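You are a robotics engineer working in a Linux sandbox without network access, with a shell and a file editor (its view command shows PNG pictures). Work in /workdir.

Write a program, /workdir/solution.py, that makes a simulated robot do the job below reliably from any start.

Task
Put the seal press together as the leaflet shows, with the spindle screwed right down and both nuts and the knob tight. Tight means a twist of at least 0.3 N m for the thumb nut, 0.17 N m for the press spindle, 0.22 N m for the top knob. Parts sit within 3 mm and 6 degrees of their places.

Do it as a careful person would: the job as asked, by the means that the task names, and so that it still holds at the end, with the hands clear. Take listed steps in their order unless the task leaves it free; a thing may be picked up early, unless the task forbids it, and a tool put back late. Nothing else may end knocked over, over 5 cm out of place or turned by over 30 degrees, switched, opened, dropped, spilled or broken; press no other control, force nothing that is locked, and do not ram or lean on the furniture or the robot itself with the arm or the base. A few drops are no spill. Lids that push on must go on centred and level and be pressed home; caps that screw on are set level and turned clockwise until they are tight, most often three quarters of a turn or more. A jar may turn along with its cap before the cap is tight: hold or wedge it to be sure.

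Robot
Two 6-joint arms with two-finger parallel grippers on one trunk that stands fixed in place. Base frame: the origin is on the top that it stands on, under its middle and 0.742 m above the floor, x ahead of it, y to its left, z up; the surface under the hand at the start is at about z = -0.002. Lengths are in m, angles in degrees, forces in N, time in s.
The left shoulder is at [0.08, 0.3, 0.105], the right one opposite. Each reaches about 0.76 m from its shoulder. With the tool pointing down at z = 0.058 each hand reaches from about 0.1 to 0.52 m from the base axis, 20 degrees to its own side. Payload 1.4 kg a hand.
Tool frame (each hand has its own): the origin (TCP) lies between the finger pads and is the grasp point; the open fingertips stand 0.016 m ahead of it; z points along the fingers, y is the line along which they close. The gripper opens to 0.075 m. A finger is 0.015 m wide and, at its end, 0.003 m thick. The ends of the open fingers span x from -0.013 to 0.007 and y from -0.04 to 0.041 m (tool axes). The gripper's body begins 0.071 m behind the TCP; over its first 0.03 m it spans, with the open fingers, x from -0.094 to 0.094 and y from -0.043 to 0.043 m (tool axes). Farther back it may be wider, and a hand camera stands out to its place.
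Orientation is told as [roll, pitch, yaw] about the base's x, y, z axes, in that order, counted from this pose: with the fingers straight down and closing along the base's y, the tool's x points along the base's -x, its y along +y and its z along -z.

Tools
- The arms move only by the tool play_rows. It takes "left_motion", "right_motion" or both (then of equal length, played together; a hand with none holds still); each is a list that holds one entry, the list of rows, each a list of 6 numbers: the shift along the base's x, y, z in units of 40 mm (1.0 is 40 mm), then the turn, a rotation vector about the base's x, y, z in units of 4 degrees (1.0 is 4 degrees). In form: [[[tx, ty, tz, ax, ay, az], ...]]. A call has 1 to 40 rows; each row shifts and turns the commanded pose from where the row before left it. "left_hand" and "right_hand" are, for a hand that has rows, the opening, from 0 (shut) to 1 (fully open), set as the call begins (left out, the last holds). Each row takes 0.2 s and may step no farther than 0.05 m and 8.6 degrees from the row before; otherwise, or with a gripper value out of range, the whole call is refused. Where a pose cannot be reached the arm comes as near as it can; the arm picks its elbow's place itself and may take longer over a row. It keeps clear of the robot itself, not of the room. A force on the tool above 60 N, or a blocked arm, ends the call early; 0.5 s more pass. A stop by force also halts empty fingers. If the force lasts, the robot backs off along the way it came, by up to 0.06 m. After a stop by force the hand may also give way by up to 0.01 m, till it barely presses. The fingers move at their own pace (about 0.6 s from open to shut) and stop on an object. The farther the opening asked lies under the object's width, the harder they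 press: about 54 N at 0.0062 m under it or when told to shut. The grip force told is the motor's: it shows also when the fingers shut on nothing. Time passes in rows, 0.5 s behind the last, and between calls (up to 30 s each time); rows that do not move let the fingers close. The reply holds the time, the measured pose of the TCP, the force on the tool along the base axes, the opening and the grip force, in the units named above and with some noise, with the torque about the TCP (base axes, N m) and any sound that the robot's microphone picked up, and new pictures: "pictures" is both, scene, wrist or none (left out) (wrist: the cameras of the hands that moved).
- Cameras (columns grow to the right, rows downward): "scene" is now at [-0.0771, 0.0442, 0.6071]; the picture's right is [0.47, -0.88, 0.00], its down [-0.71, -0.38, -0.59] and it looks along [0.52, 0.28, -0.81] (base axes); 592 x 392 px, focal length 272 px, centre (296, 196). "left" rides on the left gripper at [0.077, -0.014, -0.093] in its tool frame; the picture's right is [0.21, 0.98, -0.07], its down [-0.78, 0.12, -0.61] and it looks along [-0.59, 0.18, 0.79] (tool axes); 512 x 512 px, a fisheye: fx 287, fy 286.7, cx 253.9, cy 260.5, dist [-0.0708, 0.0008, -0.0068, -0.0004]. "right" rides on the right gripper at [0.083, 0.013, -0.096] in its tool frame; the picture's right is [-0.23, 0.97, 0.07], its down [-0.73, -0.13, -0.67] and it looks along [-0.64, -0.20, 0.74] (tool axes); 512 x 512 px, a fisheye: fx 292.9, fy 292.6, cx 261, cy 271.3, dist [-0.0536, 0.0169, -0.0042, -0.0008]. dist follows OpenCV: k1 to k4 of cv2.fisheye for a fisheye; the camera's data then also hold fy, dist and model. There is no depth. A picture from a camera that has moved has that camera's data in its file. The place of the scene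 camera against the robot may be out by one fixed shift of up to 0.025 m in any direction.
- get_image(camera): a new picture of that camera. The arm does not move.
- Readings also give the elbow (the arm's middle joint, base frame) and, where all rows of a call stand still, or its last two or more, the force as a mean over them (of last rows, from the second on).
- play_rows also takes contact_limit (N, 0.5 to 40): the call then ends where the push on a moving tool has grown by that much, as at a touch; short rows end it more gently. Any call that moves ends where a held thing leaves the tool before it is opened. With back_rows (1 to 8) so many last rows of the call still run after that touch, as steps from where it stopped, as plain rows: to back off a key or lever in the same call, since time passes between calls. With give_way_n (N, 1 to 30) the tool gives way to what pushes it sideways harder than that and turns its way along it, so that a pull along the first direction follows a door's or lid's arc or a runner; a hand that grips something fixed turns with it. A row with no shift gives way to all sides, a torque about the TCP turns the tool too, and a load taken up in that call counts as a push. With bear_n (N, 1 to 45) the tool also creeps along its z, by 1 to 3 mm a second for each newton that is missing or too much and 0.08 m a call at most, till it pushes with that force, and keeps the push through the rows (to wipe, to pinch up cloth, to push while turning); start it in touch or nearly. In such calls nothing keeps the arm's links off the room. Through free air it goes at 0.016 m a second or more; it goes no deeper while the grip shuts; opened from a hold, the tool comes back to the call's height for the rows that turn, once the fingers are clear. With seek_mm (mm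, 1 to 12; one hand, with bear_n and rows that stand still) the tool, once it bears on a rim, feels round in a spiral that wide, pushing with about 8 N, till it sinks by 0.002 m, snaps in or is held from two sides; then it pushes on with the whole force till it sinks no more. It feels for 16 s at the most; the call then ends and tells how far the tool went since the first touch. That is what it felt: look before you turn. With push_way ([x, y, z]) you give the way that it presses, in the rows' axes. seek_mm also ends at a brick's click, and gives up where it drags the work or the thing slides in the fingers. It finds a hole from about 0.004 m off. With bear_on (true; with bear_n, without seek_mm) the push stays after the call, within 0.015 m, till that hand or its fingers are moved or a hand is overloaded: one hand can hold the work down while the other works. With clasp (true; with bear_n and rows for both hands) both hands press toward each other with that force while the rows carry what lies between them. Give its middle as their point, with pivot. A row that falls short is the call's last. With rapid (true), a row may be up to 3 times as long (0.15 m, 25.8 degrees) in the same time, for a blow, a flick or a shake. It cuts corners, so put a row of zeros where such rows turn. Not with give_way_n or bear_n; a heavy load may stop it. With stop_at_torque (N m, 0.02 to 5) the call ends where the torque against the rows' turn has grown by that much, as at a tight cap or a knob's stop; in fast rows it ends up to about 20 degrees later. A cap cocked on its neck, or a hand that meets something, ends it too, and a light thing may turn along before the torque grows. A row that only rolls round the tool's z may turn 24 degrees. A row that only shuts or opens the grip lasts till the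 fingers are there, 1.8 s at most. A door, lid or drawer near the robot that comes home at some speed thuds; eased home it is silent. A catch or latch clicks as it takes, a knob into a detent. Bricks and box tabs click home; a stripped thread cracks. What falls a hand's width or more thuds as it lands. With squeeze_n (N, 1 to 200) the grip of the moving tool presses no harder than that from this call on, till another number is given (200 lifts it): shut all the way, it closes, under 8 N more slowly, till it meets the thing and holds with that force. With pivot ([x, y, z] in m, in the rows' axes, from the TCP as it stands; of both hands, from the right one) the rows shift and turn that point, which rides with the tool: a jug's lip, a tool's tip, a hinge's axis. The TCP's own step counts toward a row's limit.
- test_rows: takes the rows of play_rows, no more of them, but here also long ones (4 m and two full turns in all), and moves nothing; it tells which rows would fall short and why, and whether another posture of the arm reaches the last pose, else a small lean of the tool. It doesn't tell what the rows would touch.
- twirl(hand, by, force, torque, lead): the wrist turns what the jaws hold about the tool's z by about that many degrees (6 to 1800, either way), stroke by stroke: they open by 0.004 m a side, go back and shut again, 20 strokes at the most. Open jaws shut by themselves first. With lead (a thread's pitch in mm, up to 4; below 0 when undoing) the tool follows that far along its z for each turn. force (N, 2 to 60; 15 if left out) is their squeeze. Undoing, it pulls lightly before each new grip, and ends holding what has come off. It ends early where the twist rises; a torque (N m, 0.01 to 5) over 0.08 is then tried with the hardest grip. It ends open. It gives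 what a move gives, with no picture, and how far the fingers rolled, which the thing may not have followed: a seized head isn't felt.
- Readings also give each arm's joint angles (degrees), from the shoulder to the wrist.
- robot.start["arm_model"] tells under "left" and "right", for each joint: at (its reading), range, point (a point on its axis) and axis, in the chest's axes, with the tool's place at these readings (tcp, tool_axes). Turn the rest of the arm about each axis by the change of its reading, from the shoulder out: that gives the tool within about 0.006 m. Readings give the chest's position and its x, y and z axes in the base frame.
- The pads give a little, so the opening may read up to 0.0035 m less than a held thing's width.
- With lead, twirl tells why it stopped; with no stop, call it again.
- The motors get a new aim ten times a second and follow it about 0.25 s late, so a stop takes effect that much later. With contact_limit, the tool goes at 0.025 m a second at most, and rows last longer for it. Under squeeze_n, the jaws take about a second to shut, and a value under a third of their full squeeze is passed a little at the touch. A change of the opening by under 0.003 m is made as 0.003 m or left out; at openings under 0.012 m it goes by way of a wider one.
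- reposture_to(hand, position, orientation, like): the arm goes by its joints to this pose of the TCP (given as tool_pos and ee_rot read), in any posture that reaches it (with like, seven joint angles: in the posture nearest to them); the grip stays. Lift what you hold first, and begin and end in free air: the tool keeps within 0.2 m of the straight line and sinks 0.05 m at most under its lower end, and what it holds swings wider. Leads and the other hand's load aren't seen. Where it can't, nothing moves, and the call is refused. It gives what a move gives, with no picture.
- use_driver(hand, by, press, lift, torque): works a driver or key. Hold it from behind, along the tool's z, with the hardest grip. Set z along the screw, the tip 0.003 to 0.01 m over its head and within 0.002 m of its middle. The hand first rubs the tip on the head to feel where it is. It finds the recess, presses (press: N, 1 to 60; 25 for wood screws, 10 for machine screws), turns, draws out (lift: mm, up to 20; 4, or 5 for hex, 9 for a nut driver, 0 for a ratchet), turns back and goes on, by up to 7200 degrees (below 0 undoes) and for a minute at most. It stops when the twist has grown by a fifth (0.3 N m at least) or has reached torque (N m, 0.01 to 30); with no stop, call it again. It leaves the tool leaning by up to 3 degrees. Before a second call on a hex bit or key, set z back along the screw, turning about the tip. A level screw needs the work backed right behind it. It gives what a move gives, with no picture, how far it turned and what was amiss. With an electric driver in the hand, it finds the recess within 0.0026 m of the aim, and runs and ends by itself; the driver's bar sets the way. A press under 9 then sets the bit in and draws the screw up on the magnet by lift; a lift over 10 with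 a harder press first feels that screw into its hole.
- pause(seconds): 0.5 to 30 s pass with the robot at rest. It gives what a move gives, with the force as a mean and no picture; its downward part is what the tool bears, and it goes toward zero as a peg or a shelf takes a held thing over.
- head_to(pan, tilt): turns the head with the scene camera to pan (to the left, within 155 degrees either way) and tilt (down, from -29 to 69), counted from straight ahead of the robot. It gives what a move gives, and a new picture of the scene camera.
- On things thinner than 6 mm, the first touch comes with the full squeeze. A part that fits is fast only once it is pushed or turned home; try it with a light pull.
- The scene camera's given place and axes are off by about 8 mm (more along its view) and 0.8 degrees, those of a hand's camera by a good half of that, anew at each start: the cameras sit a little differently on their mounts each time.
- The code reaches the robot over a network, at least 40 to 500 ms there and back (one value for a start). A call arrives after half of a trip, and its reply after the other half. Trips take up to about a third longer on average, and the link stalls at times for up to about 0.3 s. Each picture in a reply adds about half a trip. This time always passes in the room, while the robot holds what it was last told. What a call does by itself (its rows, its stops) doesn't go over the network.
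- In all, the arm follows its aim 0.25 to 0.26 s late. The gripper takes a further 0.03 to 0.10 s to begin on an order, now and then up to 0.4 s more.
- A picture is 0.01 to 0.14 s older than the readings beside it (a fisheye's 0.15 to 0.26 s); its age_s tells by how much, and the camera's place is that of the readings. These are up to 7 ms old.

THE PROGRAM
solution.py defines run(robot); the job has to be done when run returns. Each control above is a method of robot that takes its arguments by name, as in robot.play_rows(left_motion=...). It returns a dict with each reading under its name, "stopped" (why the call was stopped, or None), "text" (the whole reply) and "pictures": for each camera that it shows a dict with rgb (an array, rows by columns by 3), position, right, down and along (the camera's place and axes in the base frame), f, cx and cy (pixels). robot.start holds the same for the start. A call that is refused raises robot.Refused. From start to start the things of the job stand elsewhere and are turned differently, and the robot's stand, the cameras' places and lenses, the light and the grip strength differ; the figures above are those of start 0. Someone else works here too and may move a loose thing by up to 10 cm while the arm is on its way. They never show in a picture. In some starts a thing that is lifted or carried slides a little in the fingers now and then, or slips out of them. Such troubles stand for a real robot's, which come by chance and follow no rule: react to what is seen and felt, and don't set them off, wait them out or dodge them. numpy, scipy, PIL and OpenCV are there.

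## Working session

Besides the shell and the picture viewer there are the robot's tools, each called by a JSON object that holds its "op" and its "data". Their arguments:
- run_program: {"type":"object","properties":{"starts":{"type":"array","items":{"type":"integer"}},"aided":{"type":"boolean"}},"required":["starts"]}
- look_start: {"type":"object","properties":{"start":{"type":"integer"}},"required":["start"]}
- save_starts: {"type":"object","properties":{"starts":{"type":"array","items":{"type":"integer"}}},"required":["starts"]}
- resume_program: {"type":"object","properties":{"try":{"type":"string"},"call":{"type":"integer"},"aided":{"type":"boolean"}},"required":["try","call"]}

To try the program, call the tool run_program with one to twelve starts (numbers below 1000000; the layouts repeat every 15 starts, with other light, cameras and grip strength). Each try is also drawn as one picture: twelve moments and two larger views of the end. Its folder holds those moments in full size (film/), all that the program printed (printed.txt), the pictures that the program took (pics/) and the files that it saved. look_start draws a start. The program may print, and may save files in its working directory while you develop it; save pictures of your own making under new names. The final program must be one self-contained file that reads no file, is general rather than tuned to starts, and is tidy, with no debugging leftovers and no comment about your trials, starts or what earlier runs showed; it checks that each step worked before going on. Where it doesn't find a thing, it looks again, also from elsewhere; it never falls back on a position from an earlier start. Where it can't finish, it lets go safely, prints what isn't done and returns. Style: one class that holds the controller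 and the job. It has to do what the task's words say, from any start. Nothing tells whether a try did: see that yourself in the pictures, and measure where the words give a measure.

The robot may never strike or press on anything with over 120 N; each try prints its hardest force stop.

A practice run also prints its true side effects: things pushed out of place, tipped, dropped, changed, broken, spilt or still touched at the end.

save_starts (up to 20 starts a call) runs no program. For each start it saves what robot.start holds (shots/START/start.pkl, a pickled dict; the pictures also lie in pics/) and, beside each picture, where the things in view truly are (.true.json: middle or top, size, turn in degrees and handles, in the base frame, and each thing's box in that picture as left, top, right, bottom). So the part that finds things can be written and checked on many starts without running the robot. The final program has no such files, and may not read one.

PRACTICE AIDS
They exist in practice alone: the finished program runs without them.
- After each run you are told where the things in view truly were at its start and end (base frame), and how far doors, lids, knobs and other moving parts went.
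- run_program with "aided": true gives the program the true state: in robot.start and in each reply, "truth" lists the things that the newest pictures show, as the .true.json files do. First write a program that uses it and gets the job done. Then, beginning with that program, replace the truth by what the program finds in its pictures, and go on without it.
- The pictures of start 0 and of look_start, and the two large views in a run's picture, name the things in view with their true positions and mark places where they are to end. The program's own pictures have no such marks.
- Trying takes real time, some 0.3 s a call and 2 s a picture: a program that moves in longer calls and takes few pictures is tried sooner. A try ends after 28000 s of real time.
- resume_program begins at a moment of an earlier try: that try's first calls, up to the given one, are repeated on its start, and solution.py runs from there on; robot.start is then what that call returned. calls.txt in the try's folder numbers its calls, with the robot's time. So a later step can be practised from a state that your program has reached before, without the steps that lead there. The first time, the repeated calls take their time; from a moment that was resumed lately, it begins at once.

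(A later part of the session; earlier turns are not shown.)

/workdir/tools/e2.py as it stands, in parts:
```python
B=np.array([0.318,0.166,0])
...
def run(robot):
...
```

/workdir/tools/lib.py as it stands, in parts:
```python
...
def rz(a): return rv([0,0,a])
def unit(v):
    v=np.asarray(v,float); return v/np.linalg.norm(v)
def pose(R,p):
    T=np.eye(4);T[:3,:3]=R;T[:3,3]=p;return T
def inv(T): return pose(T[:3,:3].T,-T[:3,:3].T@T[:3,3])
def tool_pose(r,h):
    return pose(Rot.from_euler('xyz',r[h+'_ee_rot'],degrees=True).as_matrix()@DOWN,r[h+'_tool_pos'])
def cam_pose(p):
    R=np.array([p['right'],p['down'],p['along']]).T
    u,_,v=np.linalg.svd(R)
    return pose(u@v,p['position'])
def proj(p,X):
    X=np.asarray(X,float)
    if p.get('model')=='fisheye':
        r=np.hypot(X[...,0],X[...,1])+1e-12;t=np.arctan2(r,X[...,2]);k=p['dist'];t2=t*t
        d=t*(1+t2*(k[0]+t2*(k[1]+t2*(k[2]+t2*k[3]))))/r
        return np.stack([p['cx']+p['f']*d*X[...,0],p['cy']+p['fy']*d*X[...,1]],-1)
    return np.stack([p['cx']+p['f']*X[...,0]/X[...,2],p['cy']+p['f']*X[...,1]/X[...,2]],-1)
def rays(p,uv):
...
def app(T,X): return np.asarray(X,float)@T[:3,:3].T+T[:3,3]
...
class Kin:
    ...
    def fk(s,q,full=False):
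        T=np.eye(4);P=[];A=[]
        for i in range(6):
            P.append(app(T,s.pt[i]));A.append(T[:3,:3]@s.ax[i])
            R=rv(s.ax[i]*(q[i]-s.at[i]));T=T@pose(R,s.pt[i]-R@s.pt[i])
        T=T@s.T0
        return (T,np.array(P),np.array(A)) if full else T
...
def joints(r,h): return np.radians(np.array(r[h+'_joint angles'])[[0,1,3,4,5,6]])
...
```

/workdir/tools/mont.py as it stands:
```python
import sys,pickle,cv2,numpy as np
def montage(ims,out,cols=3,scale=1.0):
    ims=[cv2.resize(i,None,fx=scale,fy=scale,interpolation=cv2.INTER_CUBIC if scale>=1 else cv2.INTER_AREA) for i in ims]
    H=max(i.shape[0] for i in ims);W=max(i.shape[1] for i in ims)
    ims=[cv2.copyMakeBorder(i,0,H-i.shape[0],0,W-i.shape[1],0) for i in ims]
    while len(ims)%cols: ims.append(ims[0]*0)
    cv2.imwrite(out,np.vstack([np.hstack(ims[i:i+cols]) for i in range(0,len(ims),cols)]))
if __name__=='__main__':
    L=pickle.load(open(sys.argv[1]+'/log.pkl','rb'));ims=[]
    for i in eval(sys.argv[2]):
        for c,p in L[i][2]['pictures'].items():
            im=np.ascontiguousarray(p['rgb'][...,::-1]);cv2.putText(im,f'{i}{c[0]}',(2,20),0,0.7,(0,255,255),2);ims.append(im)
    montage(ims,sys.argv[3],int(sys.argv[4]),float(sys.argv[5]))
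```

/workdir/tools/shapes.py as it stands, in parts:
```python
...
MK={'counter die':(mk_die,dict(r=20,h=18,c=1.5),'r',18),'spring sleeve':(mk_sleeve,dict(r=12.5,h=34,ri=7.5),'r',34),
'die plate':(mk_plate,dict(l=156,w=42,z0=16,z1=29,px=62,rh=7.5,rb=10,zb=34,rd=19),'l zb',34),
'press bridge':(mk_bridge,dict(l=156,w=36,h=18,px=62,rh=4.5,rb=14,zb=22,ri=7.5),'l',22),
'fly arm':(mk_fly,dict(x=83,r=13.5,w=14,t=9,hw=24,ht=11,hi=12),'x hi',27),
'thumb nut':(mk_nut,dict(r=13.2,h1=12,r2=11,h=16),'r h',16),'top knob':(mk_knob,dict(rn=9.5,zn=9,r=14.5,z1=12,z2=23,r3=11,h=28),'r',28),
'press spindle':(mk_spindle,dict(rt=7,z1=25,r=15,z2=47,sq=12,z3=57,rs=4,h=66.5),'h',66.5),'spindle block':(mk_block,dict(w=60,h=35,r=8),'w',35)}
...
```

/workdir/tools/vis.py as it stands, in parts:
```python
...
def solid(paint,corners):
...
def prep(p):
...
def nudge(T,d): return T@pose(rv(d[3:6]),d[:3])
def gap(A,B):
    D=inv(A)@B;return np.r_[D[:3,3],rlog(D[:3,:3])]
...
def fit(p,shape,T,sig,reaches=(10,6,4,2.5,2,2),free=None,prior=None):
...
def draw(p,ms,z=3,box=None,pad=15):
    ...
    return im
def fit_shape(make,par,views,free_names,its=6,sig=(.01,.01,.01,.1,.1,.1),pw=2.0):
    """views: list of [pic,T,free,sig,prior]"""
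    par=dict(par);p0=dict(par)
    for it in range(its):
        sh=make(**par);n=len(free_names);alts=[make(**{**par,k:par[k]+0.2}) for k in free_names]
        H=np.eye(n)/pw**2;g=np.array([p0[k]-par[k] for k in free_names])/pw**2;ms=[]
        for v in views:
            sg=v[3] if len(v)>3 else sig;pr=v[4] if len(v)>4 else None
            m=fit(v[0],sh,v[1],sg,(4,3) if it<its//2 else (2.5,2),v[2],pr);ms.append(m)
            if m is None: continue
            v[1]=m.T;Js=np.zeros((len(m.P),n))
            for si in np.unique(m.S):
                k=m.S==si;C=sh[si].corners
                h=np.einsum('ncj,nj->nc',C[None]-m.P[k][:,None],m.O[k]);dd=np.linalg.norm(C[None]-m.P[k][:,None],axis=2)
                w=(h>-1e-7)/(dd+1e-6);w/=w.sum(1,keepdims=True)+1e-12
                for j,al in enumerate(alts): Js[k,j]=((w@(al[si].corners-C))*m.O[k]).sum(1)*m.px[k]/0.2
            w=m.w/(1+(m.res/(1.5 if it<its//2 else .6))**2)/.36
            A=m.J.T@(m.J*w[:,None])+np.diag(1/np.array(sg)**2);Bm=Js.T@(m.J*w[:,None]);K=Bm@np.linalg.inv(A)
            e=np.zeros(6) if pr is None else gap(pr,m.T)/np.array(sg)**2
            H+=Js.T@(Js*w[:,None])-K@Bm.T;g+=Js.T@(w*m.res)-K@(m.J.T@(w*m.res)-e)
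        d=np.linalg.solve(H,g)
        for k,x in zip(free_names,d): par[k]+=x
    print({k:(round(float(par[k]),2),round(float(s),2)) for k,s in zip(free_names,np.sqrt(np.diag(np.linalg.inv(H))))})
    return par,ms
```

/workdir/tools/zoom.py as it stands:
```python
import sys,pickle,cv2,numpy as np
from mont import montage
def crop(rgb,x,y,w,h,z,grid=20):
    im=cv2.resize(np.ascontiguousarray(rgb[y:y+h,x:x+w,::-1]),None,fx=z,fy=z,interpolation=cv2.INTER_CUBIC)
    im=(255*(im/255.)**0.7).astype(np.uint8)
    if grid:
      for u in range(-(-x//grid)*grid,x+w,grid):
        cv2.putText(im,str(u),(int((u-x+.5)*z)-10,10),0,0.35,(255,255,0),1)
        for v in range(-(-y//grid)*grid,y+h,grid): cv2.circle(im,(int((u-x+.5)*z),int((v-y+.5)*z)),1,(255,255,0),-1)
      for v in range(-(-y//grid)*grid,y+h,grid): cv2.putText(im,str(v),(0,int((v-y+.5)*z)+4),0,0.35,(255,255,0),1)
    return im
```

View /workdir/tmp/a.png

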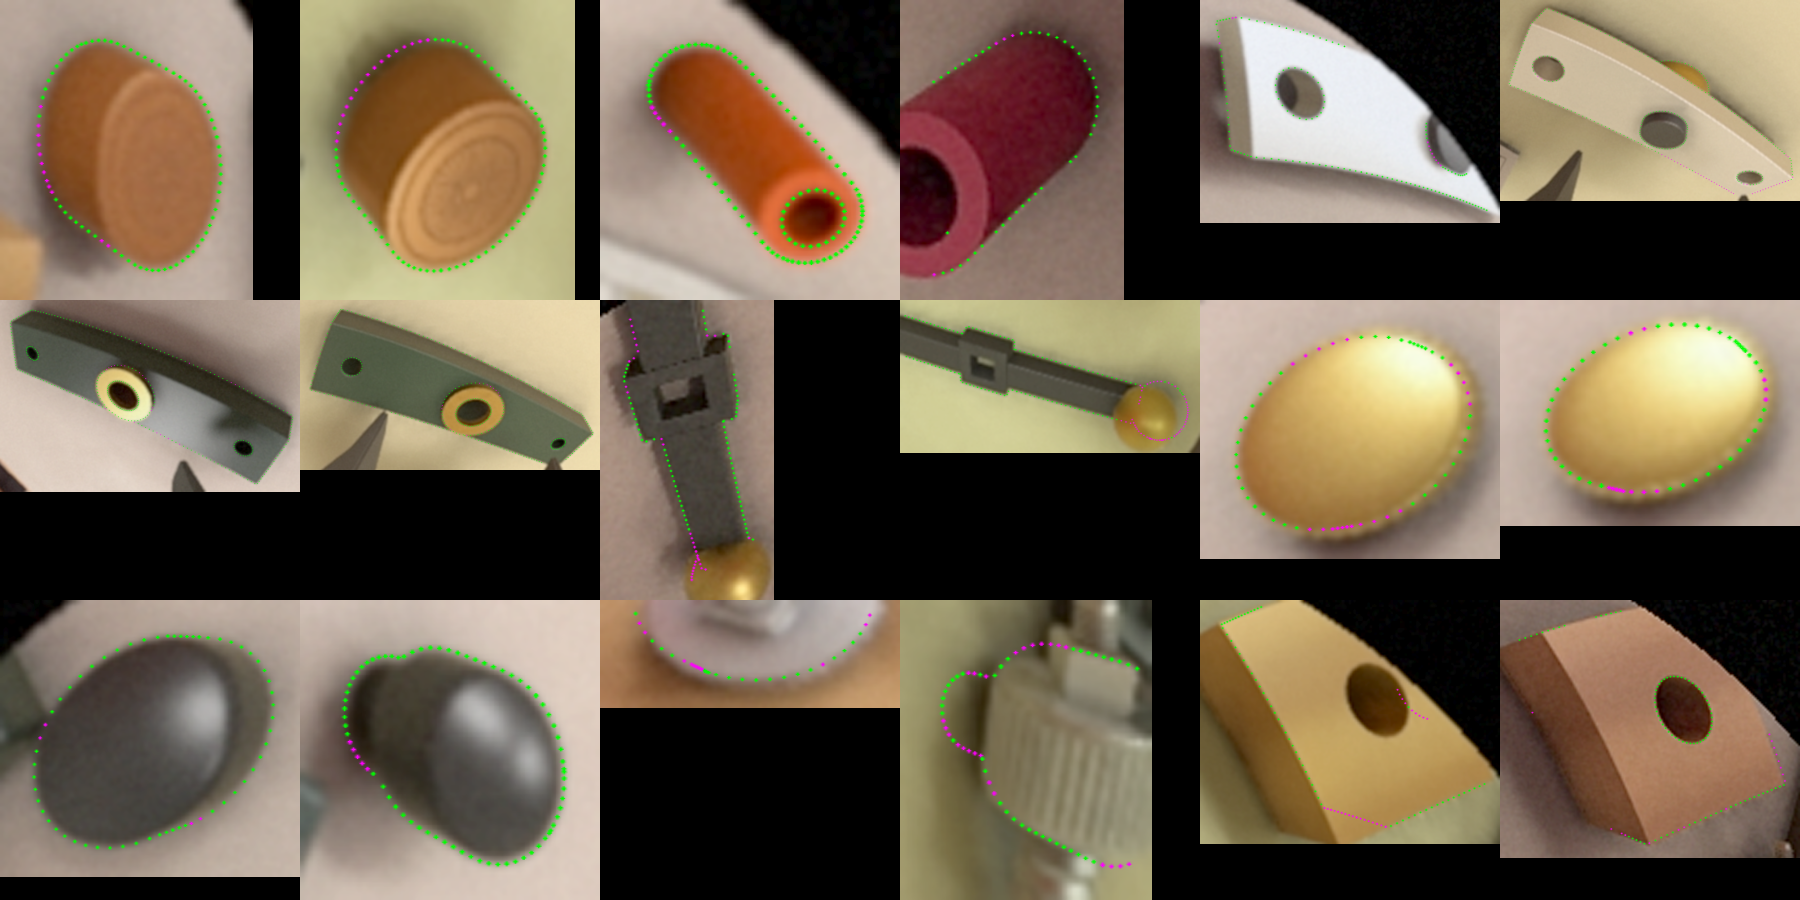

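```bash
cd /workdir/tools; cat > cal2.py <<'E'
from vis import *
from shapes import MK
from scipy.optimize import least_squares
np.set_printoptions(suppress=True,linewidth=200,precision=2)
D=pickle.load(open('../tmp/base1.pkl','rb'));PT=pickle.load(open('../tmp/parts1.pkl','rb'))
def grav(K,q):
    T,P,A=K.fk(q,True);W=app(T,[-.044,0,-.166])
    ms=[(1,1.2,(P[1]+P[2])/2),(2,.85,(P[2]+P[3])/2),(3,.46,(P[3]+3*W)/4),(4,.35,app(T,[-.044,0,-.16])),(5,.5,app(T,[-.044,0,-.09]))]
    return np.array([sum(np.cross(c-P[j],[0,0,-9.81*m])@A[j] for l,m,c in ms if l>=j) for j in range(6)])
for run in['004_start0','005_start14','005_start29']:
    L=pickle.load(open(f'../runs/{run}/log.pkl','rb'));h='left';K=Kin(L[0][2],h)
    O=[(d[2],pose(T[:3,:3],T[:3,3]*62/61),H,None) for d,T,H in D if d[0]==run and d[1]==h and d[2]<55 and not(run[2]=='4' and d[2] in(11,12))]
    O+=[(d[2],nudge(T,np.r_[0,0,MK[n][3]/2e3,0,0,0]),H+np.diag([0,0,0,4e4,4e4,400]),d[3]) for n,d,T,H,sc in PT if d[0]==run and d[1]==h and sc>.7 and n not in('fly arm','press spindle')]
    Q=[joints(L[o[0]][2],h) for o in O];G=[grav(K,q) for q in Q];E=[inv(K.fk(q))@cam_pose(L[o[0]][2]['pictures'][h]) for q,o in zip(Q,O)]
    def cov(T,H,t):
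        C=np.linalg.inv(H+np.eye(6))*4+np.diag([1e-8]*3+[1e-6]*3)
        if t: v=T[:3,:3].T@T[:3,3];C[:3,:3]+=np.eye(3)*2e-7+np.outer(v,v)*.015**2;C[3:,3:]+=np.eye(3)
        return np.linalg.cholesky(np.linalg.inv(C)).T
    S=[cov(*o[1:]) for o in O]
    def tool(x,q,g):
        F=K.fk(q+x[:6]+x[6:12]*g);F0,P,A=K.fk(q,True)
        F[:3,3]+=x[23:26]+x[26]*unit(P[2]-P[1])+x[27]*unit(P[3]-P[2])+x[28]*np.cross(A[1],[0,0,1])+x[29]*A[1]+x[30]*(F0[:3,3]-F[:3,3])+x[31]*A[4]
        return F
    def errs(x):
        r=[]
        for (i,T,H,t),q,g,e in zip(O,Q,G,E):
            C=nudge(tool(x,q,g)@e,x[12:18]);Tp=inv(C)@(pose(rz(np.radians(t['yaw'])),t['centre']) if t else pose(rz(x[21]),x[18:21]));Tp[:3,3]/=x[22];r.append(gap(T,Tp))
        return np.array(r)
    def res(x):
        r=np.array([a@b for a,b in zip(S,errs(x))]);n=np.linalg.norm(r,axis=1,keepdims=True);return (r*np.sqrt(25*np.log1p(n*n/25))/n).ravel()
    for name,cs,ls,al in[('off',1e-7,1e-7,1e-7),('comp',.03,1e-7,1e-7),('links',.03,.003,1e-7),('alpha',.03,1e-7,1)]:
        x0=np.zeros(32);x0[18:23]=(.374,.17,-.002,.8,.925) if run[2]=='4' else (.3,.16,-.006,.72,1)
        sg=np.r_[[.04]*6,[cs]*6,[.005]*3,[.01]*3,1,1,.02,1,.05,[ls]*7,al,ls];x1=x0.copy();x1[3]=-.08 if run[2]=='4' else .09
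        s=least_squares(lambda x:np.r_[res(x),(x-x0)/sg],x1,x_scale=sg,max_nfev=25);x=s.x;e=errs(x)*([1e3]*3+[57.3]*3)
        print(run,name,len(O),round(s.cost),np.median(np.abs(e),0),'off',np.degrees(x[:6]),'c',np.degrees(x[7:11]),'\n     l',x[23:30]*1e3,x[30].round(2),'mount',x[12:15]*1e3,np.degrees(x[15:18]),'base',x[18:21]*1e3,'k',x[22].round(4),'tcp err',(tool(x,Q[0],G[0])-K.fk(Q[0]))[:3,3]*1e3)
E
time python3 cal2.py
```

```text
004_start0 off 44 1137 [2.74 2.95 2.16 0.2  0.21 0.22] off [-0.54 -0.1   0.47 -2.33 -1.78 -1.65] c [0. 0. 0. 0.] 
     l [-0. -0. -0. -0. -0. -0. -0.] 0.0 mount [-6.66 -3.67  1.9 ] [-1.74  1.58  1.31] base [375.13 164.    -2.21] k 0.9333 tcp err [ 7.37 -3.49 -2.57]
004_start0 comp 44 1078 [2.63 2.54 2.46 0.55 0.48 0.17] off [-1.21 -6.85 -3.4  -4.1  -2.47 -2.02] c [0.4  1.71 0.44 2.4 ] 
     l [-0. -0. -0. -0. -0. -0. -0.] -0.0 mount [-10.37  -1.19  10.11] [-0.01  2.05  1.97] base [373.97 164.8    0.05] k 0.927 tcp err [1.66 1.17 5.48]
004_start0 links 44 366 [0.75 0.71 1.31 0.17 0.15 0.39] off [ 0.31 -0.86 -0.28 -4.53  0.53 -1.16] c [ 0.08  0.39 -0.34  0.23] 
     l [-12.6   -0.19   4.7   -2.03   0.8   -0.31  -0.08] 0.0 mount [1.6  0.79 3.09] [-0.24 -0.1   0.01] base [371.9  165.95  -1.6 ] k 0.9293 tcp err [ 1.28 -5.09 -3.44]
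004_start0 alpha 44 1081 [2.72 3.01 2.33 0.44 0.48 0.25] off [-0.17 -4.86  1.22 -2.93 -1.38 -1.42] c [0.28 0.24 0.71 2.09] 
     l [-0. -0. -0. -0.  0. -0. -0.] 0.19 mount [-6.04 -2.32  8.58] [-0.59  1.26  1.05] base [373.49 163.82   0.13] k 0.9305 tcp err [ 1.39 -2.19  4.63]
005_start14 off 19 364 [0.42 0.59 0.48 0.24 0.12 0.18] off [-1.18 -0.54 -0.15  5.56  1.22  0.85] c [-0.  0.  0. -0.] 
     l [ 0. -0. -0.  0.  0. -0. -0.] 0.0 mount [-0.78  0.07  4.4 ] [ 0.44 -0.1  -0.11] base [293.67 158.77   8.19] k 0.9946 tcp err [-17.49  15.89   6.34]
005_start14 comp 19 357 [0.72 0.52 0.39 0.17 0.1  0.16] off [ 0.56  0.79 -0.48  5.16  1.23  0.77] c [-0.13 -0.03  0.44  0.54] 
     l [ 0. -0.  0.  0.  0.  0. -0.] -0.0 mount [-0.81 -3.02  6.47] [ 0.44 -0.1  -0.18] base [292.71 149.77   2.3 ] k 0.9997 tcp err [-17.58   7.28   5.16]
005_start14 links 19 180 [0.49 0.34 0.29 0.14 0.12 0.17] off [ 0.56 -0.6   2.12  4.48  1.26  0.94] c [ 0.05 -0.34  1.07  1.89] 
     l [20.52  3.31 -2.78  0.53  2.75 -1.35 -2.34] -0.0 mount [-0.42 -3.1   7.56] [ 0.41 -0.16 -0.14] base [308.92 152.99  -3.02] k 0.9967 tcp err [-1.01  9.65 -0.3 ]
005_start14 alpha 19 357 [0.71 0.53 0.41 0.16 0.11 0.16] off [ 0.59  0.88 -0.42  5.12  1.23  0.77] c [-0.14 -0.06  0.44  0.44] 
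     l [ 0. -0.  0.  0.  0.  0. -0.] -0.02 mount [-0.82 -2.91  6.39] [ 0.44 -0.09 -0.18] base [292.71 149.67   2.35] k 0.9996 tcp err [-17.58   7.17   5.04]
005_start29 off 22 429 [0.69 0.74 0.65 0.21 0.12 0.12] off [ 0.44 -0.5  -0.77  6.09  1.33  1.07] c [-0.  0.  0. -0.] 
     l [ 0. -0.  0.  0.  0.  0. -0.] -0.0 mount [-2.99  3.86 -2.53] [-0.51 -0.04 -0.06] base [289.88 152.79  11.  ] k 0.9899 tcp err [-19.93  11.47  10.65]
005_start29 comp 22 396 [0.68 0.67 0.55 0.26 0.17 0.12] off [ 0.39  1.81 -2.43  5.37  1.33  0.99] c [-0.21  0.18  0.46  0.39] 
     l [ 0. -0.  0.  0.  0.  0. -0.] -0.0 mount [-2.63 -0.37  0.04] [-0.4  -0.05 -0.13] base [296.2  149.36   1.38] k 0.9988 tcp err [-13.54   8.38   8.11]
005_start29 links 22 219 [0.62 0.47 0.45 0.16 0.11 0.12] off [0.35 0.03 1.09 4.68 1.38 1.09] c [-0.02 -0.24  1.01  1.46] 
     l [19.87  1.92 -3.07 -0.84 -0.74 -0.04 -2.43] -0.0 mount [-2.71  1.3   0.04] [-0.47 -0.07 -0.12] base [308.75 153.11  -2.99] k 0.992 tcp err [-1.08 11.76  0.69]
005_start29 alpha 22 395 [0.68 0.72 0.43 0.25 0.17 0.12] off [ 0.4   1.99 -2.24  5.32  1.32  1.  ] c [-0.21  0.11  0.46  0.17] 
     l [ 0. -0.  0.  0.  0.  0. -0.] -0.06 mount [-2.69  0.05  0.04] [-0.37 -0.03 -0.11] base [296.19 149.48   2.1 ] k 0.9968 tcp err [-13.64   8.45   8.14]
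real	1m6.474s
user	1m15.344s
sys	0m0.124s
```

```bash
cd /workdir/tools; python3 - <<'E'
s=open('cal2.py').read()
s=s.replace("[('off',1e-7,1e-7,1e-7),('comp',.03,1e-7,1e-7),('links',.03,.003,1e-7),('alpha',.03,1e-7,1)]","[('off',1e-7,1e-7,1e-7),('comp',.03,1e-7,1e-7),('links',.03,.002,1e-7)]").replace("[ls]*7,al,ls","[.03]*3,[ls]*4,al,ls")
s=s.replace("(tool(x,Q[0],G[0])-K.fk(Q[0]))[:3,3]*1e3)","(tool(x,K.at,grav(K,K.at))-K.fk(K.at))[:3,3]*1e3)")
s+='''
        if name=='comp':
            for o,ee in zip(O,e):
                if np.abs(ee[:3]).max()>3: print('       out',o[0],o[3]['name'] if o[3] else 'base',ee)
            if run[2]=='5':
                R=[]
                for d,T,H in D:
                    if d[0]==run and d[2]>52:
                        r=L[d[2]][2];q=joints(r,h);C=nudge(tool(x,q,grav(K,q))@inv(K.fk(q))@cam_pose(r['pictures'][h]),x[12:18]);W=C@pose(T[:3,:3],T[:3,3]*62/61*x[22]);R.append(app(inv(W),r['left_tool_pos'])*1e3)
                R=np.array(R);print((R-np.median(R,0)).T.round(1))
'''
open('cal2.py','w').write(s)
E
python3 cal2.py
```

```text
004_start0 off 44 377 [0.72 0.75 1.4  0.21 0.21 0.34] off [ 0.28  0.56  0.49 -4.17  0.59 -1.16] c [ 0.  0. -0.  0.] 
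     l [-13.15  -0.35   3.38  -0.    -0.    -0.     0.  ] 0.0 mount [ 2.09 -0.26  2.36] [-0.52 -0.2  -0.09] base [372.19 166.    -2.29] k 0.9308 tcp err [ 2.76  0.45 -4.28]
004_start0 comp 44 366 [0.85 0.71 1.48 0.17 0.16 0.34] off [ 0.24 -0.42 -0.6  -4.46  0.54 -1.17] c [ 0.06  0.39 -0.38  0.95] 
     l [-12.96  -0.54   3.93  -0.     0.    -0.     0.  ] 0.0 mount [1.7  0.04 3.69] [-0.25 -0.13 -0.02] base [372.06 165.99  -1.9 ] k 0.9295 tcp err [ 1.83  0.37 -2.93]
       out 18 base [ 6.43  0.57 -7.8   1.32 -2.44 -0.21]
       out 22 spring sleeve [-3.01  0.72 -2.81 -0.27 -0.54  1.16]
       out 23 spring sleeve [-2.76  0.06 -3.37 -0.23 -0.54  1.83]
       out 34 spring sleeve [6.82 7.66 5.21 0.   0.09 0.53]
       out 35 spring sleeve [-1.32  6.33 -0.06  0.11  0.24  0.91]
       out 20 thumb nut [ 0.61 -0.12 -3.86  0.4  -0.08  0.62]
       out 21 thumb nut [ 0.24  0.39 -5.01  0.49 -0.08  0.44]
       out 24 thumb nut [ 7.1  -0.05  9.5   0.42  0.07  0.45]
       out 27 thumb nut [ -2.76  -3.15 -11.41   0.02  -0.09  -0.48]
       out 2 top knob [-3.22  2.05  5.58  0.21  0.04  0.65]
       out 9 top knob [-3.05 -0.13  5.51  0.15 -0.09  0.41]
       out 10 top knob [-3.66  0.88  5.22  0.13 -0.1   0.5 ]
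       out 11 top knob [-4.79 -2.97  3.35  0.21 -0.07  0.24]
       out 25 top knob [-0.88  1.15  5.38  0.25  0.08  0.55]
       out 26 top knob [-1.65  1.43  4.4   0.24  0.04  0.33]
       out 27 top knob [1.11 0.87 3.96 0.08 0.02 0.06]
004_start0 links 44 356 [0.71 0.7  1.31 0.15 0.15 0.4 ] off [ 0.32 -0.87 -0.19 -4.63  0.54 -1.15] c [ 0.08  0.38 -0.12  0.89] 
     l [-12.71  -0.19   6.66  -2.13   0.64  -0.05   0.03] 0.0 mount [ 1.47 -0.06  4.37] [-0.21 -0.1   0.  ] base [371.85 165.97  -1.55] k 0.9293 tcp err [ 1.65  0.26 -2.02]
005_start14 off 19 178 [0.3  0.27 0.34 0.25 0.14 0.16] off [ 0.56 -0.51 -0.26  5.69  1.19  0.85] c [ 0.  0.  0. -0.] 
     l [ 19.75   1.49 -13.35   0.    -0.    -0.    -0.  ] -0.0 mount [-0.83 -0.07  4.24] [ 0.41 -0.08 -0.11] base [308.75 153.15  -5.02] k 0.9957 tcp err [-3.01  1.33 -4.51]
005_start14 comp 19 164 [0.37 0.26 0.41 0.12 0.14 0.17] off [ 0.6  -1.25  1.02  4.9   1.15  0.82] c [ 0.08 -0.07  0.83  2.33] 
     l [21.14  1.95 -4.13 -0.    0.    0.   -0.  ] -0.0 mount [-0.92 -3.37  8.04] [ 0.34 -0.09 -0.14] base [309.16 153.75  -2.93] k 0.9938 tcp err [-2.36  1.48  1.23]
       out 18 thumb nut [  7.44   6.81 -15.14   0.82  -0.19   1.19]
[[-0.6  0.8  3.   4.1  3.8  2.8  1.8  0.5 -1.3 -2.6 -2.4 -1.7 -0.4  0.6  1.8  2.6  2.5  1.9  1.7 -0.3 -0.6 -1.9 -1.9 -1.3 -0.6 -0.2  0.4  0.2  0.2  0.  -0.2 -0.2 -0.  -0.  -0.1  0.8  1. ]
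 [-0.4 -1.7 -3.2 -4.7 -3.4 -1.7 -0.2  1.5  3.5  5.2  4.1  2.7  0.   1.2  2.1  5.4  5.3  3.9  2.8  1.1 -1.9 -3.9 -4.5 -2.6 -0.3 -1.2 -0.6 -0.4 -0.5  1.   1.5  1.7  1.   1.5  1.4 -0.8 -0.6]
 [ 0.3  0.7  0.5  0.  -1.2 -0.9 -1.  -0.5 -0.8 -0.6  0.6  0.3  1.5  0.6  0.4 -1.1 -1.1 -0.3  0.8  0.9  1.1  0.3  0.5 -0.5 -1.5 -0.3  2.4  4.   4.2  1.9  0.7 -2.1 -3.  -5.4 -5.2 -3.  -1.2]]
005_start14 links 19 156 [0.5  0.34 0.29 0.15 0.12 0.17] off [ 0.58 -0.64  2.11  4.53  1.24  0.93] c [ 0.04 -0.34  1.03  1.79] 
     l [21.64  3.37 -3.54  0.03  2.05 -1.39 -2.26] -0.0 mount [-0.46 -2.64  7.28] [ 0.39 -0.15 -0.14] base [309.32 153.34  -3.29] k 0.9953 tcp err [-1.74  0.91  0.1 ]
005_start29 off 22 227 [0.62 0.58 0.53 0.19 0.15 0.12] off [ 0.4  -0.55 -0.41  5.88  1.3   1.05] c [ 0.  0.  0. -0.] 
     l [ 18.93   0.49 -12.65   0.    -0.    -0.    -0.  ] -0.0 mount [-3.26  3.77 -2.99] [-0.55  0.01 -0.06] base [308.25 153.46  -3.46] k 0.9928 tcp err [-4.04  1.34 -2.93]
005_start29 comp 22 209 [0.64 0.51 0.52 0.13 0.11 0.1 ] off [ 0.46 -1.2   0.9   4.91  1.25  1.  ] c [ 0.08 -0.05  0.94  2.41] 
     l [20.17  0.98 -2.39 -0.   -0.   -0.   -0.  ] -0.0 mount [-3.02 -0.04  0.77] [-0.57 -0.03 -0.1 ] base [308.79 153.75  -1.97] k 0.9932 tcp err [-3.08  1.44  3.19]
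       out 24 base [ 5.41 -0.88 -8.43  0.14 -2.06  0.42]
       out 17 die plate [-1.64  3.06 -0.47  0.11  0.08 -0.04]
       out 18 thumb nut [  5.46   5.97 -15.73  -0.11   0.1    1.06]
[[-0.1  1.8  3.1  3.6  3.8  2.3  1.6  0.2 -1.6 -2.9 -2.6 -1.7 -0.8  0.6  1.6  3.5  3.6  2.9  1.8  0.6 -1.  -1.3 -1.2 -1.1 -0.3 -0.3  0.1  0.4  0.  -0.2 -0.2 -0.5 -0.2 -0.1 -0.3  0.2  0.8]
 [-1.6 -2.8 -4.  -4.8 -4.9 -2.3 -0.8  1.9  3.7  4.9  4.3  2.5  1.   1.2  1.8  4.8  4.3  2.6  0.1 -0.9 -3.1 -4.7 -4.8 -3.6 -1.1 -1.1 -1.1 -2.   0.   0.2  0.5  0.9  0.4  0.8  0.  -1.4 -1.6]
 [ 0.4  0.6  0.7  0.4  0.4 -1.2 -1.  -1.  -0.7 -0.4 -0.1  0.9  0.2  0.5  0.4 -1.2 -0.9  0.4  1.2  0.   0.5  0.3  0.6 -0.5 -1.5 -0.4  1.4  4.7  2.8  2.1 -0.  -2.9 -3.9 -6.7 -6.3 -4.  -2.3]]
005_start29 links 22 196 [0.63 0.46 0.44 0.15 0.12 0.12] off [0.38 0.01 1.18 4.69 1.37 1.09] c [-0.02 -0.26  0.98  1.43] 
     l [20.72  2.06 -3.57 -0.91 -0.54 -0.65 -2.45] -0.0 mount [-2.73  1.57 -0.24] [-0.48 -0.07 -0.11] base [309.02 153.33  -3.16] k 0.9922 tcp err [-3.15  0.77  0.32]
```

```bash
cd /workdir
cd tools; python3 - <<'E'
from zoom import *
A=pickle.load(open('../runs/005_start14/log.pkl','rb'));B=pickle.load(open('../runs/005_start29/log.pkl','rb'))
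g=lambda L,i:list(L[i][2]['pictures'].values())[0]['rgb']
S=lambda s:pickle.load(open(f'../shots/{s}/start.pkl','rb'))['pictures']['scene']['rgb']
br=lambda im:(255*(im/255.)**.75).astype(np.uint8)
a=np.hstack([br(crop(g(B,6),20,165,410,290,2.2)),br(crop(g(B,10),20,165,410,290,2.2))])
b=np.hstack([br(crop(g(B,51),250,170,180,180,2.5,0)),br(crop(S(2),20,0,150,150,3,0)),br(crop(S(10),430,70,150,150,3,0)),br(crop(S(1),0,60,150,150,3,0))])
cv2.imwrite('../tmp/a.png',np.vstack([a[:,:1800],b]))
print([B[i][2]['left_grip_width'] for i in range(6,11)],[B[i][2]['left_grip_force'] for i in range(6,11)],[B[i][2]['right_grip_width'] for i in range(1,6)],[A[i][2]['left_grip_width'] for i in range(6,11)])
E
```

```text
[0.0751, 0.053, 0.0299, 0.015, 0.0] [0.0, 0.0, 0.0, 0.1, 38.5] [0.0751, 0.053, 0.0299, 0.015, 0.0] [0.075, 0.0529, 0.0299, 0.015, 0.0]
```

View /workdir/tmp/a.png

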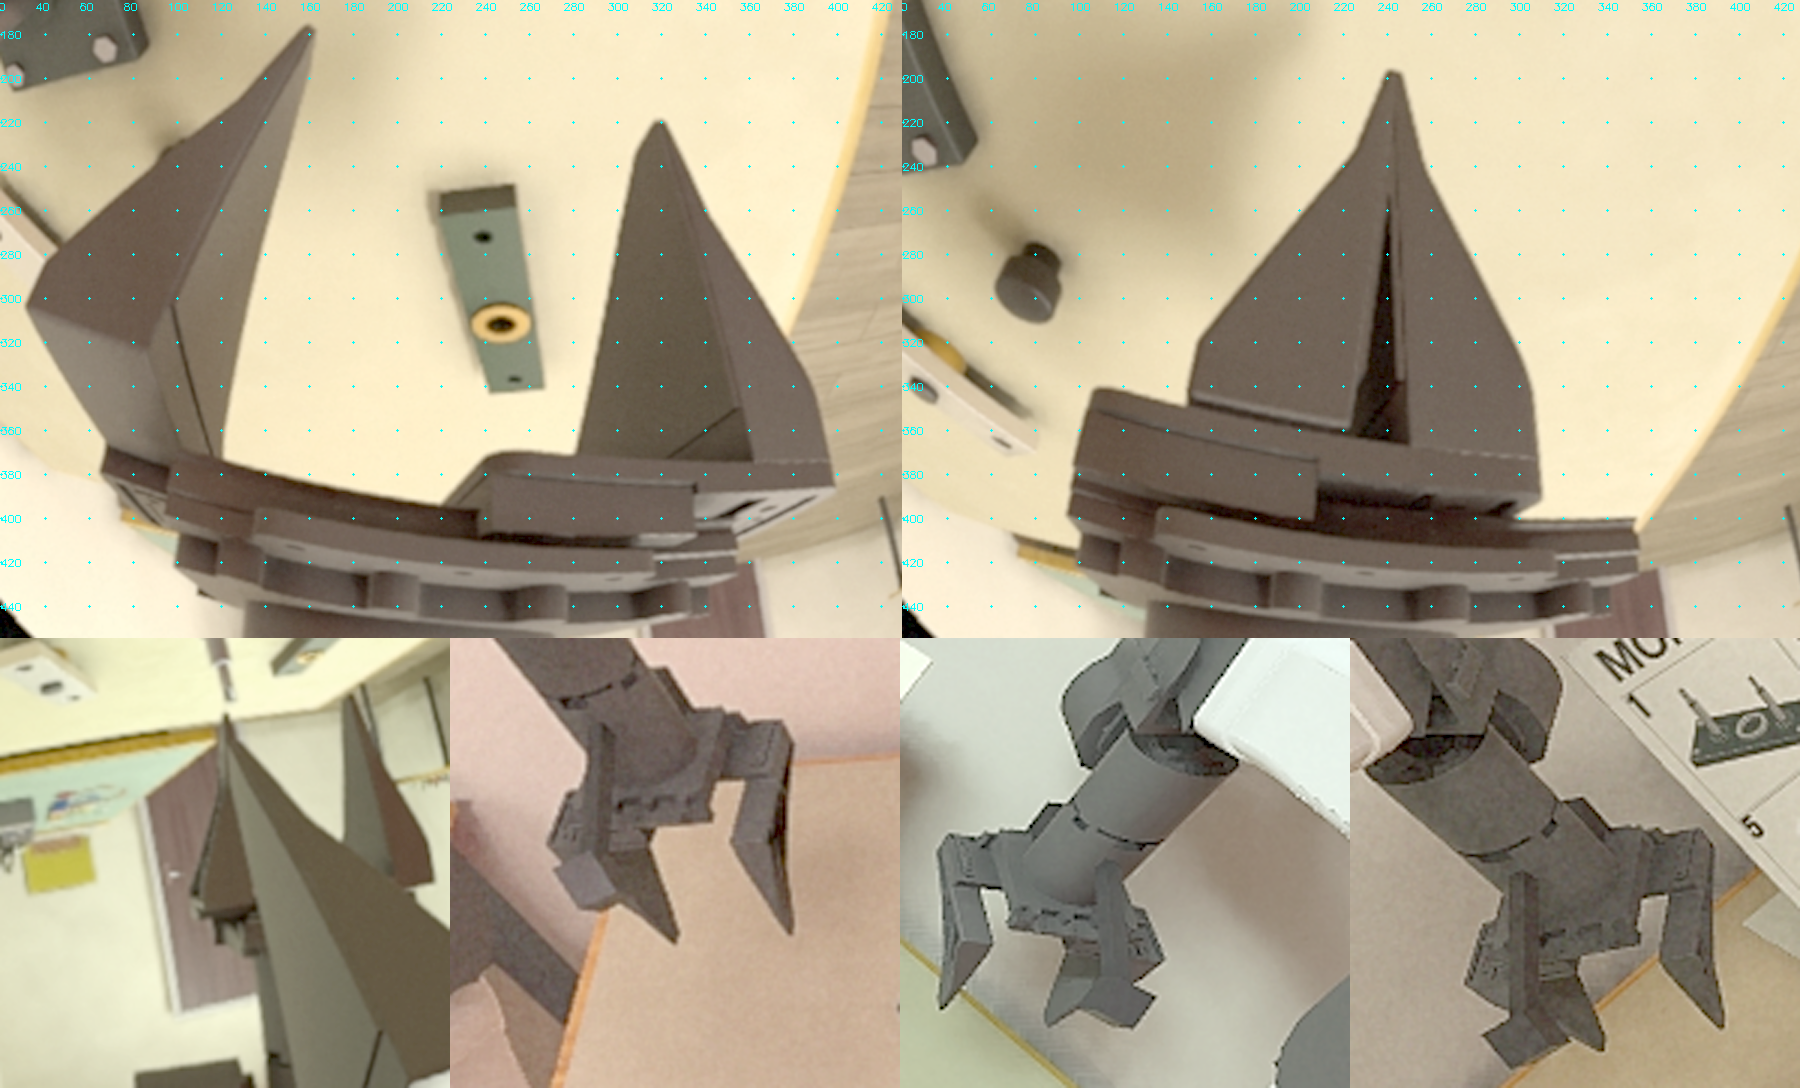

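```bash
cd /workdir/tools; python3 - <<'E'
from vis import *
np.set_printoptions(suppress=True,precision=1)
B=pickle.load(open('../runs/005_start29/log.pkl','rb'));r=B[6][2];p=r['pictures']['left']
M=nudge(inv(tool_pose(r,'left'))@cam_pose(p),np.r_[-.003,.0015,0,np.radians([-.5,-.05,-.1])])
def tri(a,b,s):
    A=np.zeros((3,3));g=np.zeros(3)
    for uv,w in((a,.0375),(b,0)):
        d=M[:3,:3]@rays(p,np.array(uv)-.5);P=np.eye(3)-np.outer(d,d);A+=P;g+=P@(M[:3,3]-[0,s*w,0])
    return np.linalg.solve(A,g)*1e3
for n,a,b,s in[('tip',(161.4,177.3),(242.5,196.8),-1),('kink',(128.2,210.5),(225.9,233.2),-1),('kink2',(40.5,284),(155,321),-1),('corner',(32.3,302.7),(150.5,344.5),-1),('infront',(86.8,323.2),(224.5,359.5),-1),('tip',(320,219.5),(245,197),1),('kink2',(389,340),(304.5,332.3),1),('cor',(398.2,374),(308.6,373),1),('cor',(399,387),(310.5,389),1),('in',(362.7,374),(251,367),1),('rack',(243,371.5),(106,342),1)]:print(n,tri(a,b,s))
for uv,y in[((309,235.5),.0375),((282.3,371.8),.0415),((120,373),-.0415),((161.5,192),-.0375)]:
    d=M[:3,:3]@rays(p,np.array(uv)-.5);print((M[:3,3]+d*(y-M[1,3])/d[1])*1e3)
E
```

```text
tip [ 5.2 -0.7 13.2]
kink [  6.4  -6.5 -15. ]
kink2 [  6.2 -23.4 -55.8]
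corner [  6.1 -23.3 -62.9]
infront [  7.6  -3.7 -63.6]
tip [ 6.2  0.2 12.2]
kink2 [  5.1  22.  -49.7]
cor [  6.8  21.  -65. ]
cor [  4.8  22.4 -69.4]
in [  7.    3.6 -64.8]
rack [  4.6 -35.3 -65.5]
[-5.6 37.5 13. ]
[-56.   41.5 -38.8]
[-72.5 -41.5 -50. ]
[ -4.6 -37.5  15.6]
```

```bash
cd /workdir/tools; python3 - <<'E'
s=open('vis.py').read()
s=s.replace("def fit_shape(make,par,views,free_names,its=6,sig=(.01,.01,.01,.1,.1,.1),pw=2.0):","""def moved(s,T):
    n=s.planes[:,:3]@T[:3,:3].T
    return NS(paint=s.paint,corners=app(T,s.corners),planes=np.c_[n,s.planes[:,3]-n@T[:3,3]],points=app(T,s.points),runs=s.runs@T[:3,:3].T,faces=s.faces)
def fit_shape(make,par,views,free_names,its=6,sig=(.01,.01,.01,.1,.1,.1),pw=2.0,adapt=lambda sh,v:sh):""")
s=s.replace("sh=make(**par);n=len(free_names);alts=","sh0=make(**par);n=len(free_names);alts0=")
s=s.replace("            sg=v[3] if","            sh=adapt(sh0,v);alts=[adapt(a,v) for a in alts0]\n            sg=v[3] if")
s=s.replace("(4,3) if it<its//2","(9,6,4) if it<2 else (4,3) if it<its//2").replace("(1.5 if it<its//2 else .6)","(3 if it<2 else 1.5 if it<its//2 else .6)")
open('vis.py','w').write(s)
E
cat > f4.py <<'E'
from shapes import *
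from mont import montage
import glob
np.set_printoptions(suppress=True,precision=2,linewidth=150)
def mk(xf,zt,t0,xb0,z1,t1,i1,xb1,z2,t2,i2,xb2,xf0,i0):
    S=[]
    for s in(-1,1):
        sec=lambda z,x0,x1,a,b:[[x,s*y,z] for x in(x0,x1) for y in(a,b)]
        A,B,C=sec(zt,xf0,xb0,i0,t0),sec(z1,xf,xb1,i1,t1),sec(z2,xf,xb2,i2,t2)
        S+=[solid('f',A+B),solid('f',B+C+sec(-60,xf,xb2,i2,t2))]
    return S
par=dict(xf=6.5,zt=15,t0=1.5,xb0=-5,z1=-15,t1=6.5,i1=0,xb1=-32,z2=-53,t2=22.5,i2=3,xb2=-72,xf0=6,i0=0)
V=[]
R=[(pickle.load(open(f,'rb')),h) for f in sorted(glob.glob('../shots/*/start.pkl')) for h in('left','right')]
for run in('005_start14','005_start29'):
    L=pickle.load(open(f'../runs/{run}/log.pkl','rb'));R+=[(L[i][2],'right' if i<6 else 'left') for i in range(1,11)]*2
CAM=np.array([.08,0,-.094])
ad=lambda sh,v:[moved(s,pose(np.eye(3),np.r_[0,(-1 if i<2 else 1)*v[5]/2,0]-CAM)) for i,s in enumerate(sh)]
sh=mk(**par)
for r,h in R:
    p=prep(r['pictures'][h]);T=inv(cam_pose(p))@tool_pose(r,h);free=p['free'].copy()
    e=proj(p,app(T,[[.006,y,-.056] for y in np.linspace(-.12,.12,30)]));cv2.fillPoly(free,[np.vstack([e,[[600,600],[-100,600]]]).astype(np.int32)],0)
    T=T@pose(np.eye(3),CAM);v=[p,T,free,[.003]*3+[.006]*3,T,r[h+'_grip_width']]
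    m=fit(p,ad(sh,v),T,v[3],(20,14,9,6),free);v[1]=m.T;V.append(v)
par,ms=fit_shape(mk,par,V,list(par),10,pw=5,adapt=ad)
print(np.round([m.score for m in ms],2))
G=np.array([gap(v[4],v[1]) for v in V])*([1e3]*3+[57.3]*3)
print(G[:60].mean(0),G[:60].std(0));print(G[[60,62,64,65,67,69,85,87,89]])
montage([draw(V[i][0],[ms[i]],2) for i in(1,62,85,89)],'../tmp/a.png',2,.8)
E
time python3 f4.py
```

```text
{'xf': (6.67, 0.32), 'zt': (12.23, 0.16), 't0': (2.61, 0.04), 'xb0': (-5.15, 0.33), 'z1': (-13.49, 0.15), 't1': (7.24, 0.05), 'i1': (0.37, 0.03), 'xb1': (-27.83, 0.33), 'z2': (-56.17, 0.15), 't2': (24.99, 0.07), 'i2': (3.55, 0.06), 'xb2': (-67.04, 0.42), 'xf0': (6.87, 0.32), 'i0': (-0.4, 0.03)}
[0.95 0.89 0.93 0.78 0.93 0.88 0.93 0.93 0.9  0.9  0.89 0.83 0.93 0.95 0.95 0.82 0.92 0.81 0.93 0.83 0.92 0.89 0.96 0.79 0.92 0.97 0.92 0.9  0.91
 0.92 0.9  0.93 0.96 0.89 0.95 0.84 0.93 0.94 0.89 0.89 0.93 0.86 0.9  0.91 0.97 0.81 0.96 0.91 0.94 0.84 0.93 0.96 0.89 0.88 0.91 0.87 0.93 0.91
 0.95 0.77 0.65 0.82 0.76 0.82 0.81 0.96 0.95 0.93 0.95 0.96 0.65 0.82 0.76 0.82 0.81 0.96 0.95 0.93 0.95 0.96 0.67 0.87 0.81 0.85 0.82 0.94 0.93
 0.92 0.91 0.9  0.67 0.87 0.81 0.85 0.82 0.94 0.93 0.92 0.91 0.9 ]
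[-0.05 -0.38  0.96  0.06  0.16  0.11] [3.92 2.68 4.59 0.25 0.24 0.2 ]
[[ 0.35 -0.5  -2.89 -0.37 -0.33  0.  ]
 [ 1.5  -0.09 -4.03 -0.23 -0.4   0.  ]
 [-4.79 -1.2   0.99 -0.37 -0.35  0.09]
 [ 1.37  0.17 -6.15 -0.13 -0.26 -0.08]
 [ 2.2   0.01 -7.71 -0.11 -0.32 -0.04]
 [-4.63  1.22 -1.03 -0.1  -0.4  -0.03]
 [-0.31  2.84  2.87  0.19  0.64 -0.04]
 [ 1.37  3.18  1.12  0.26  0.55  0.17]
 [-1.73  3.56  4.7   0.08 -0.04 -0.06]]
real	0m10.824s
user	0m10.144s
sys	0m0.837s
```

View /workdir/tmp/a.png

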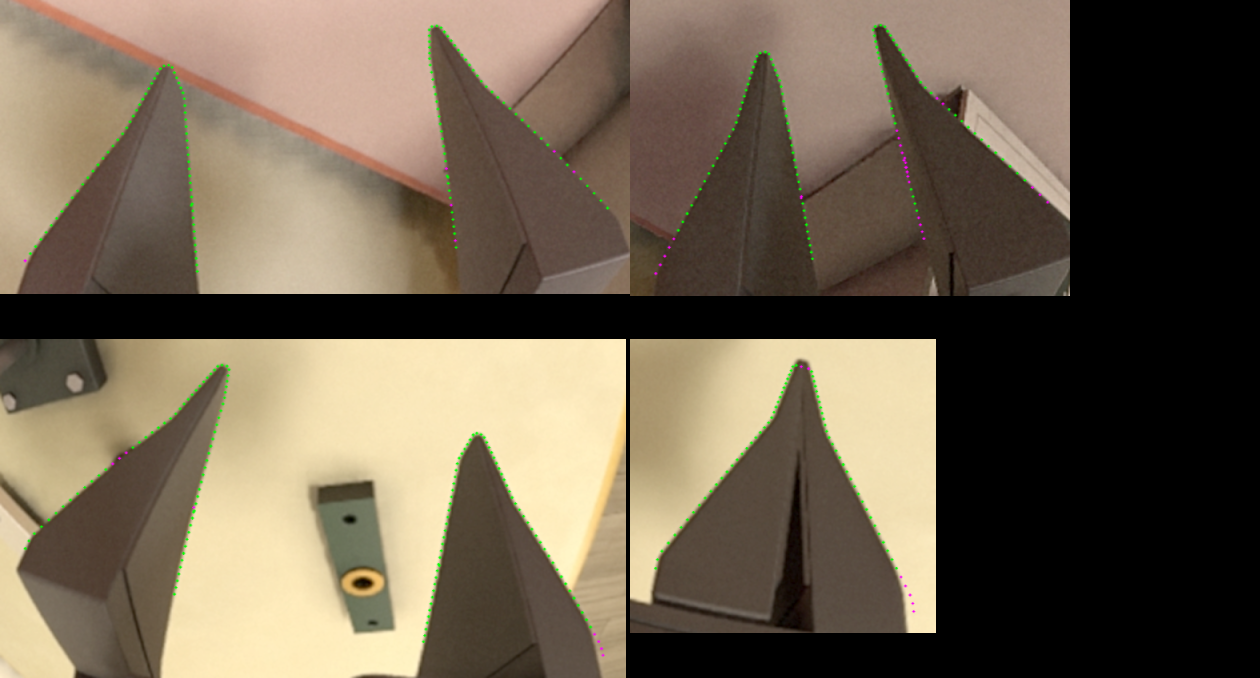

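```bash
cd /workdir/tools; cat > f5.py <<'E'
exec(open('f4.py').read().split("par,ms=fit_shape")[0].replace("R=[(pickle.load(open(f,'rb')),h) for f in sorted(glob.glob('../shots/*/start.pkl')) for h in('left','right')]","R=[]").replace("range(1,11)]*2","range(1,11)]").replace("sh=mk(**par)","sh=mk(6.67,12.23,2.61,-5.15,-13.49,7.24,.37,-27.83,-56.17,25,3.55,-67,6.87,-.4)"))
for j,v in enumerate(V):
    m=fit(v[0],ad(sh,v),v[1],v[3],(5,3,2,2),v[2],v[4])
    if j%5==0:T0=m.T
    ys=[]
    for k in(0,2):
        mm=fit(v[0],ad(sh,v)[k:k+2],T0,[1e-6,.01,1e-6,1e-6,1e-6,1e-6],(8,5,3,2),v[2]);ys.append((gap(T0,mm.T)[1]*1e3,mm.score))
    print(v[5],np.array(ys).T.ravel())
E
python3 f5.py
```

```text
0.075 [-0.    0.    0.64  0.67]
0.0529 [-0.17  0.04  0.82  0.82]
0.0299 [-0.25  0.12  0.86  0.67]
0.015 [-0.26  0.06  0.89  0.72]
0.0 [ 0.79 -1.03  0.48  0.46]
0.075 [-0.01 -0.    0.94  0.98]
0.0529 [-0.12  0.08  0.92  0.98]
0.0299 [-0.22  0.11  0.95  0.9 ]
0.015 [-0.25  0.12  0.97  0.92]
0.0 [ 0.82 -1.02  0.65  0.52]
0.0751 [ 0.01 -0.    0.67  0.67]
0.053 [-0.12  0.05  0.85  0.88]
0.0299 [-0.23  0.13  0.88  0.74]
0.015 [-0.23  0.09  0.9   0.78]
0.0 [ 0.9  -1.01  0.46  0.56]
0.0751 [ 0.   -0.01  0.95  0.93]
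0.053 [-0.11  0.07  0.93  0.93]
0.0299 [-0.24  0.16  0.96  0.86]
0.015 [-0.17  0.14  0.96  0.87]
0.0 [ 0.87 -1.01  0.73  0.46]
```

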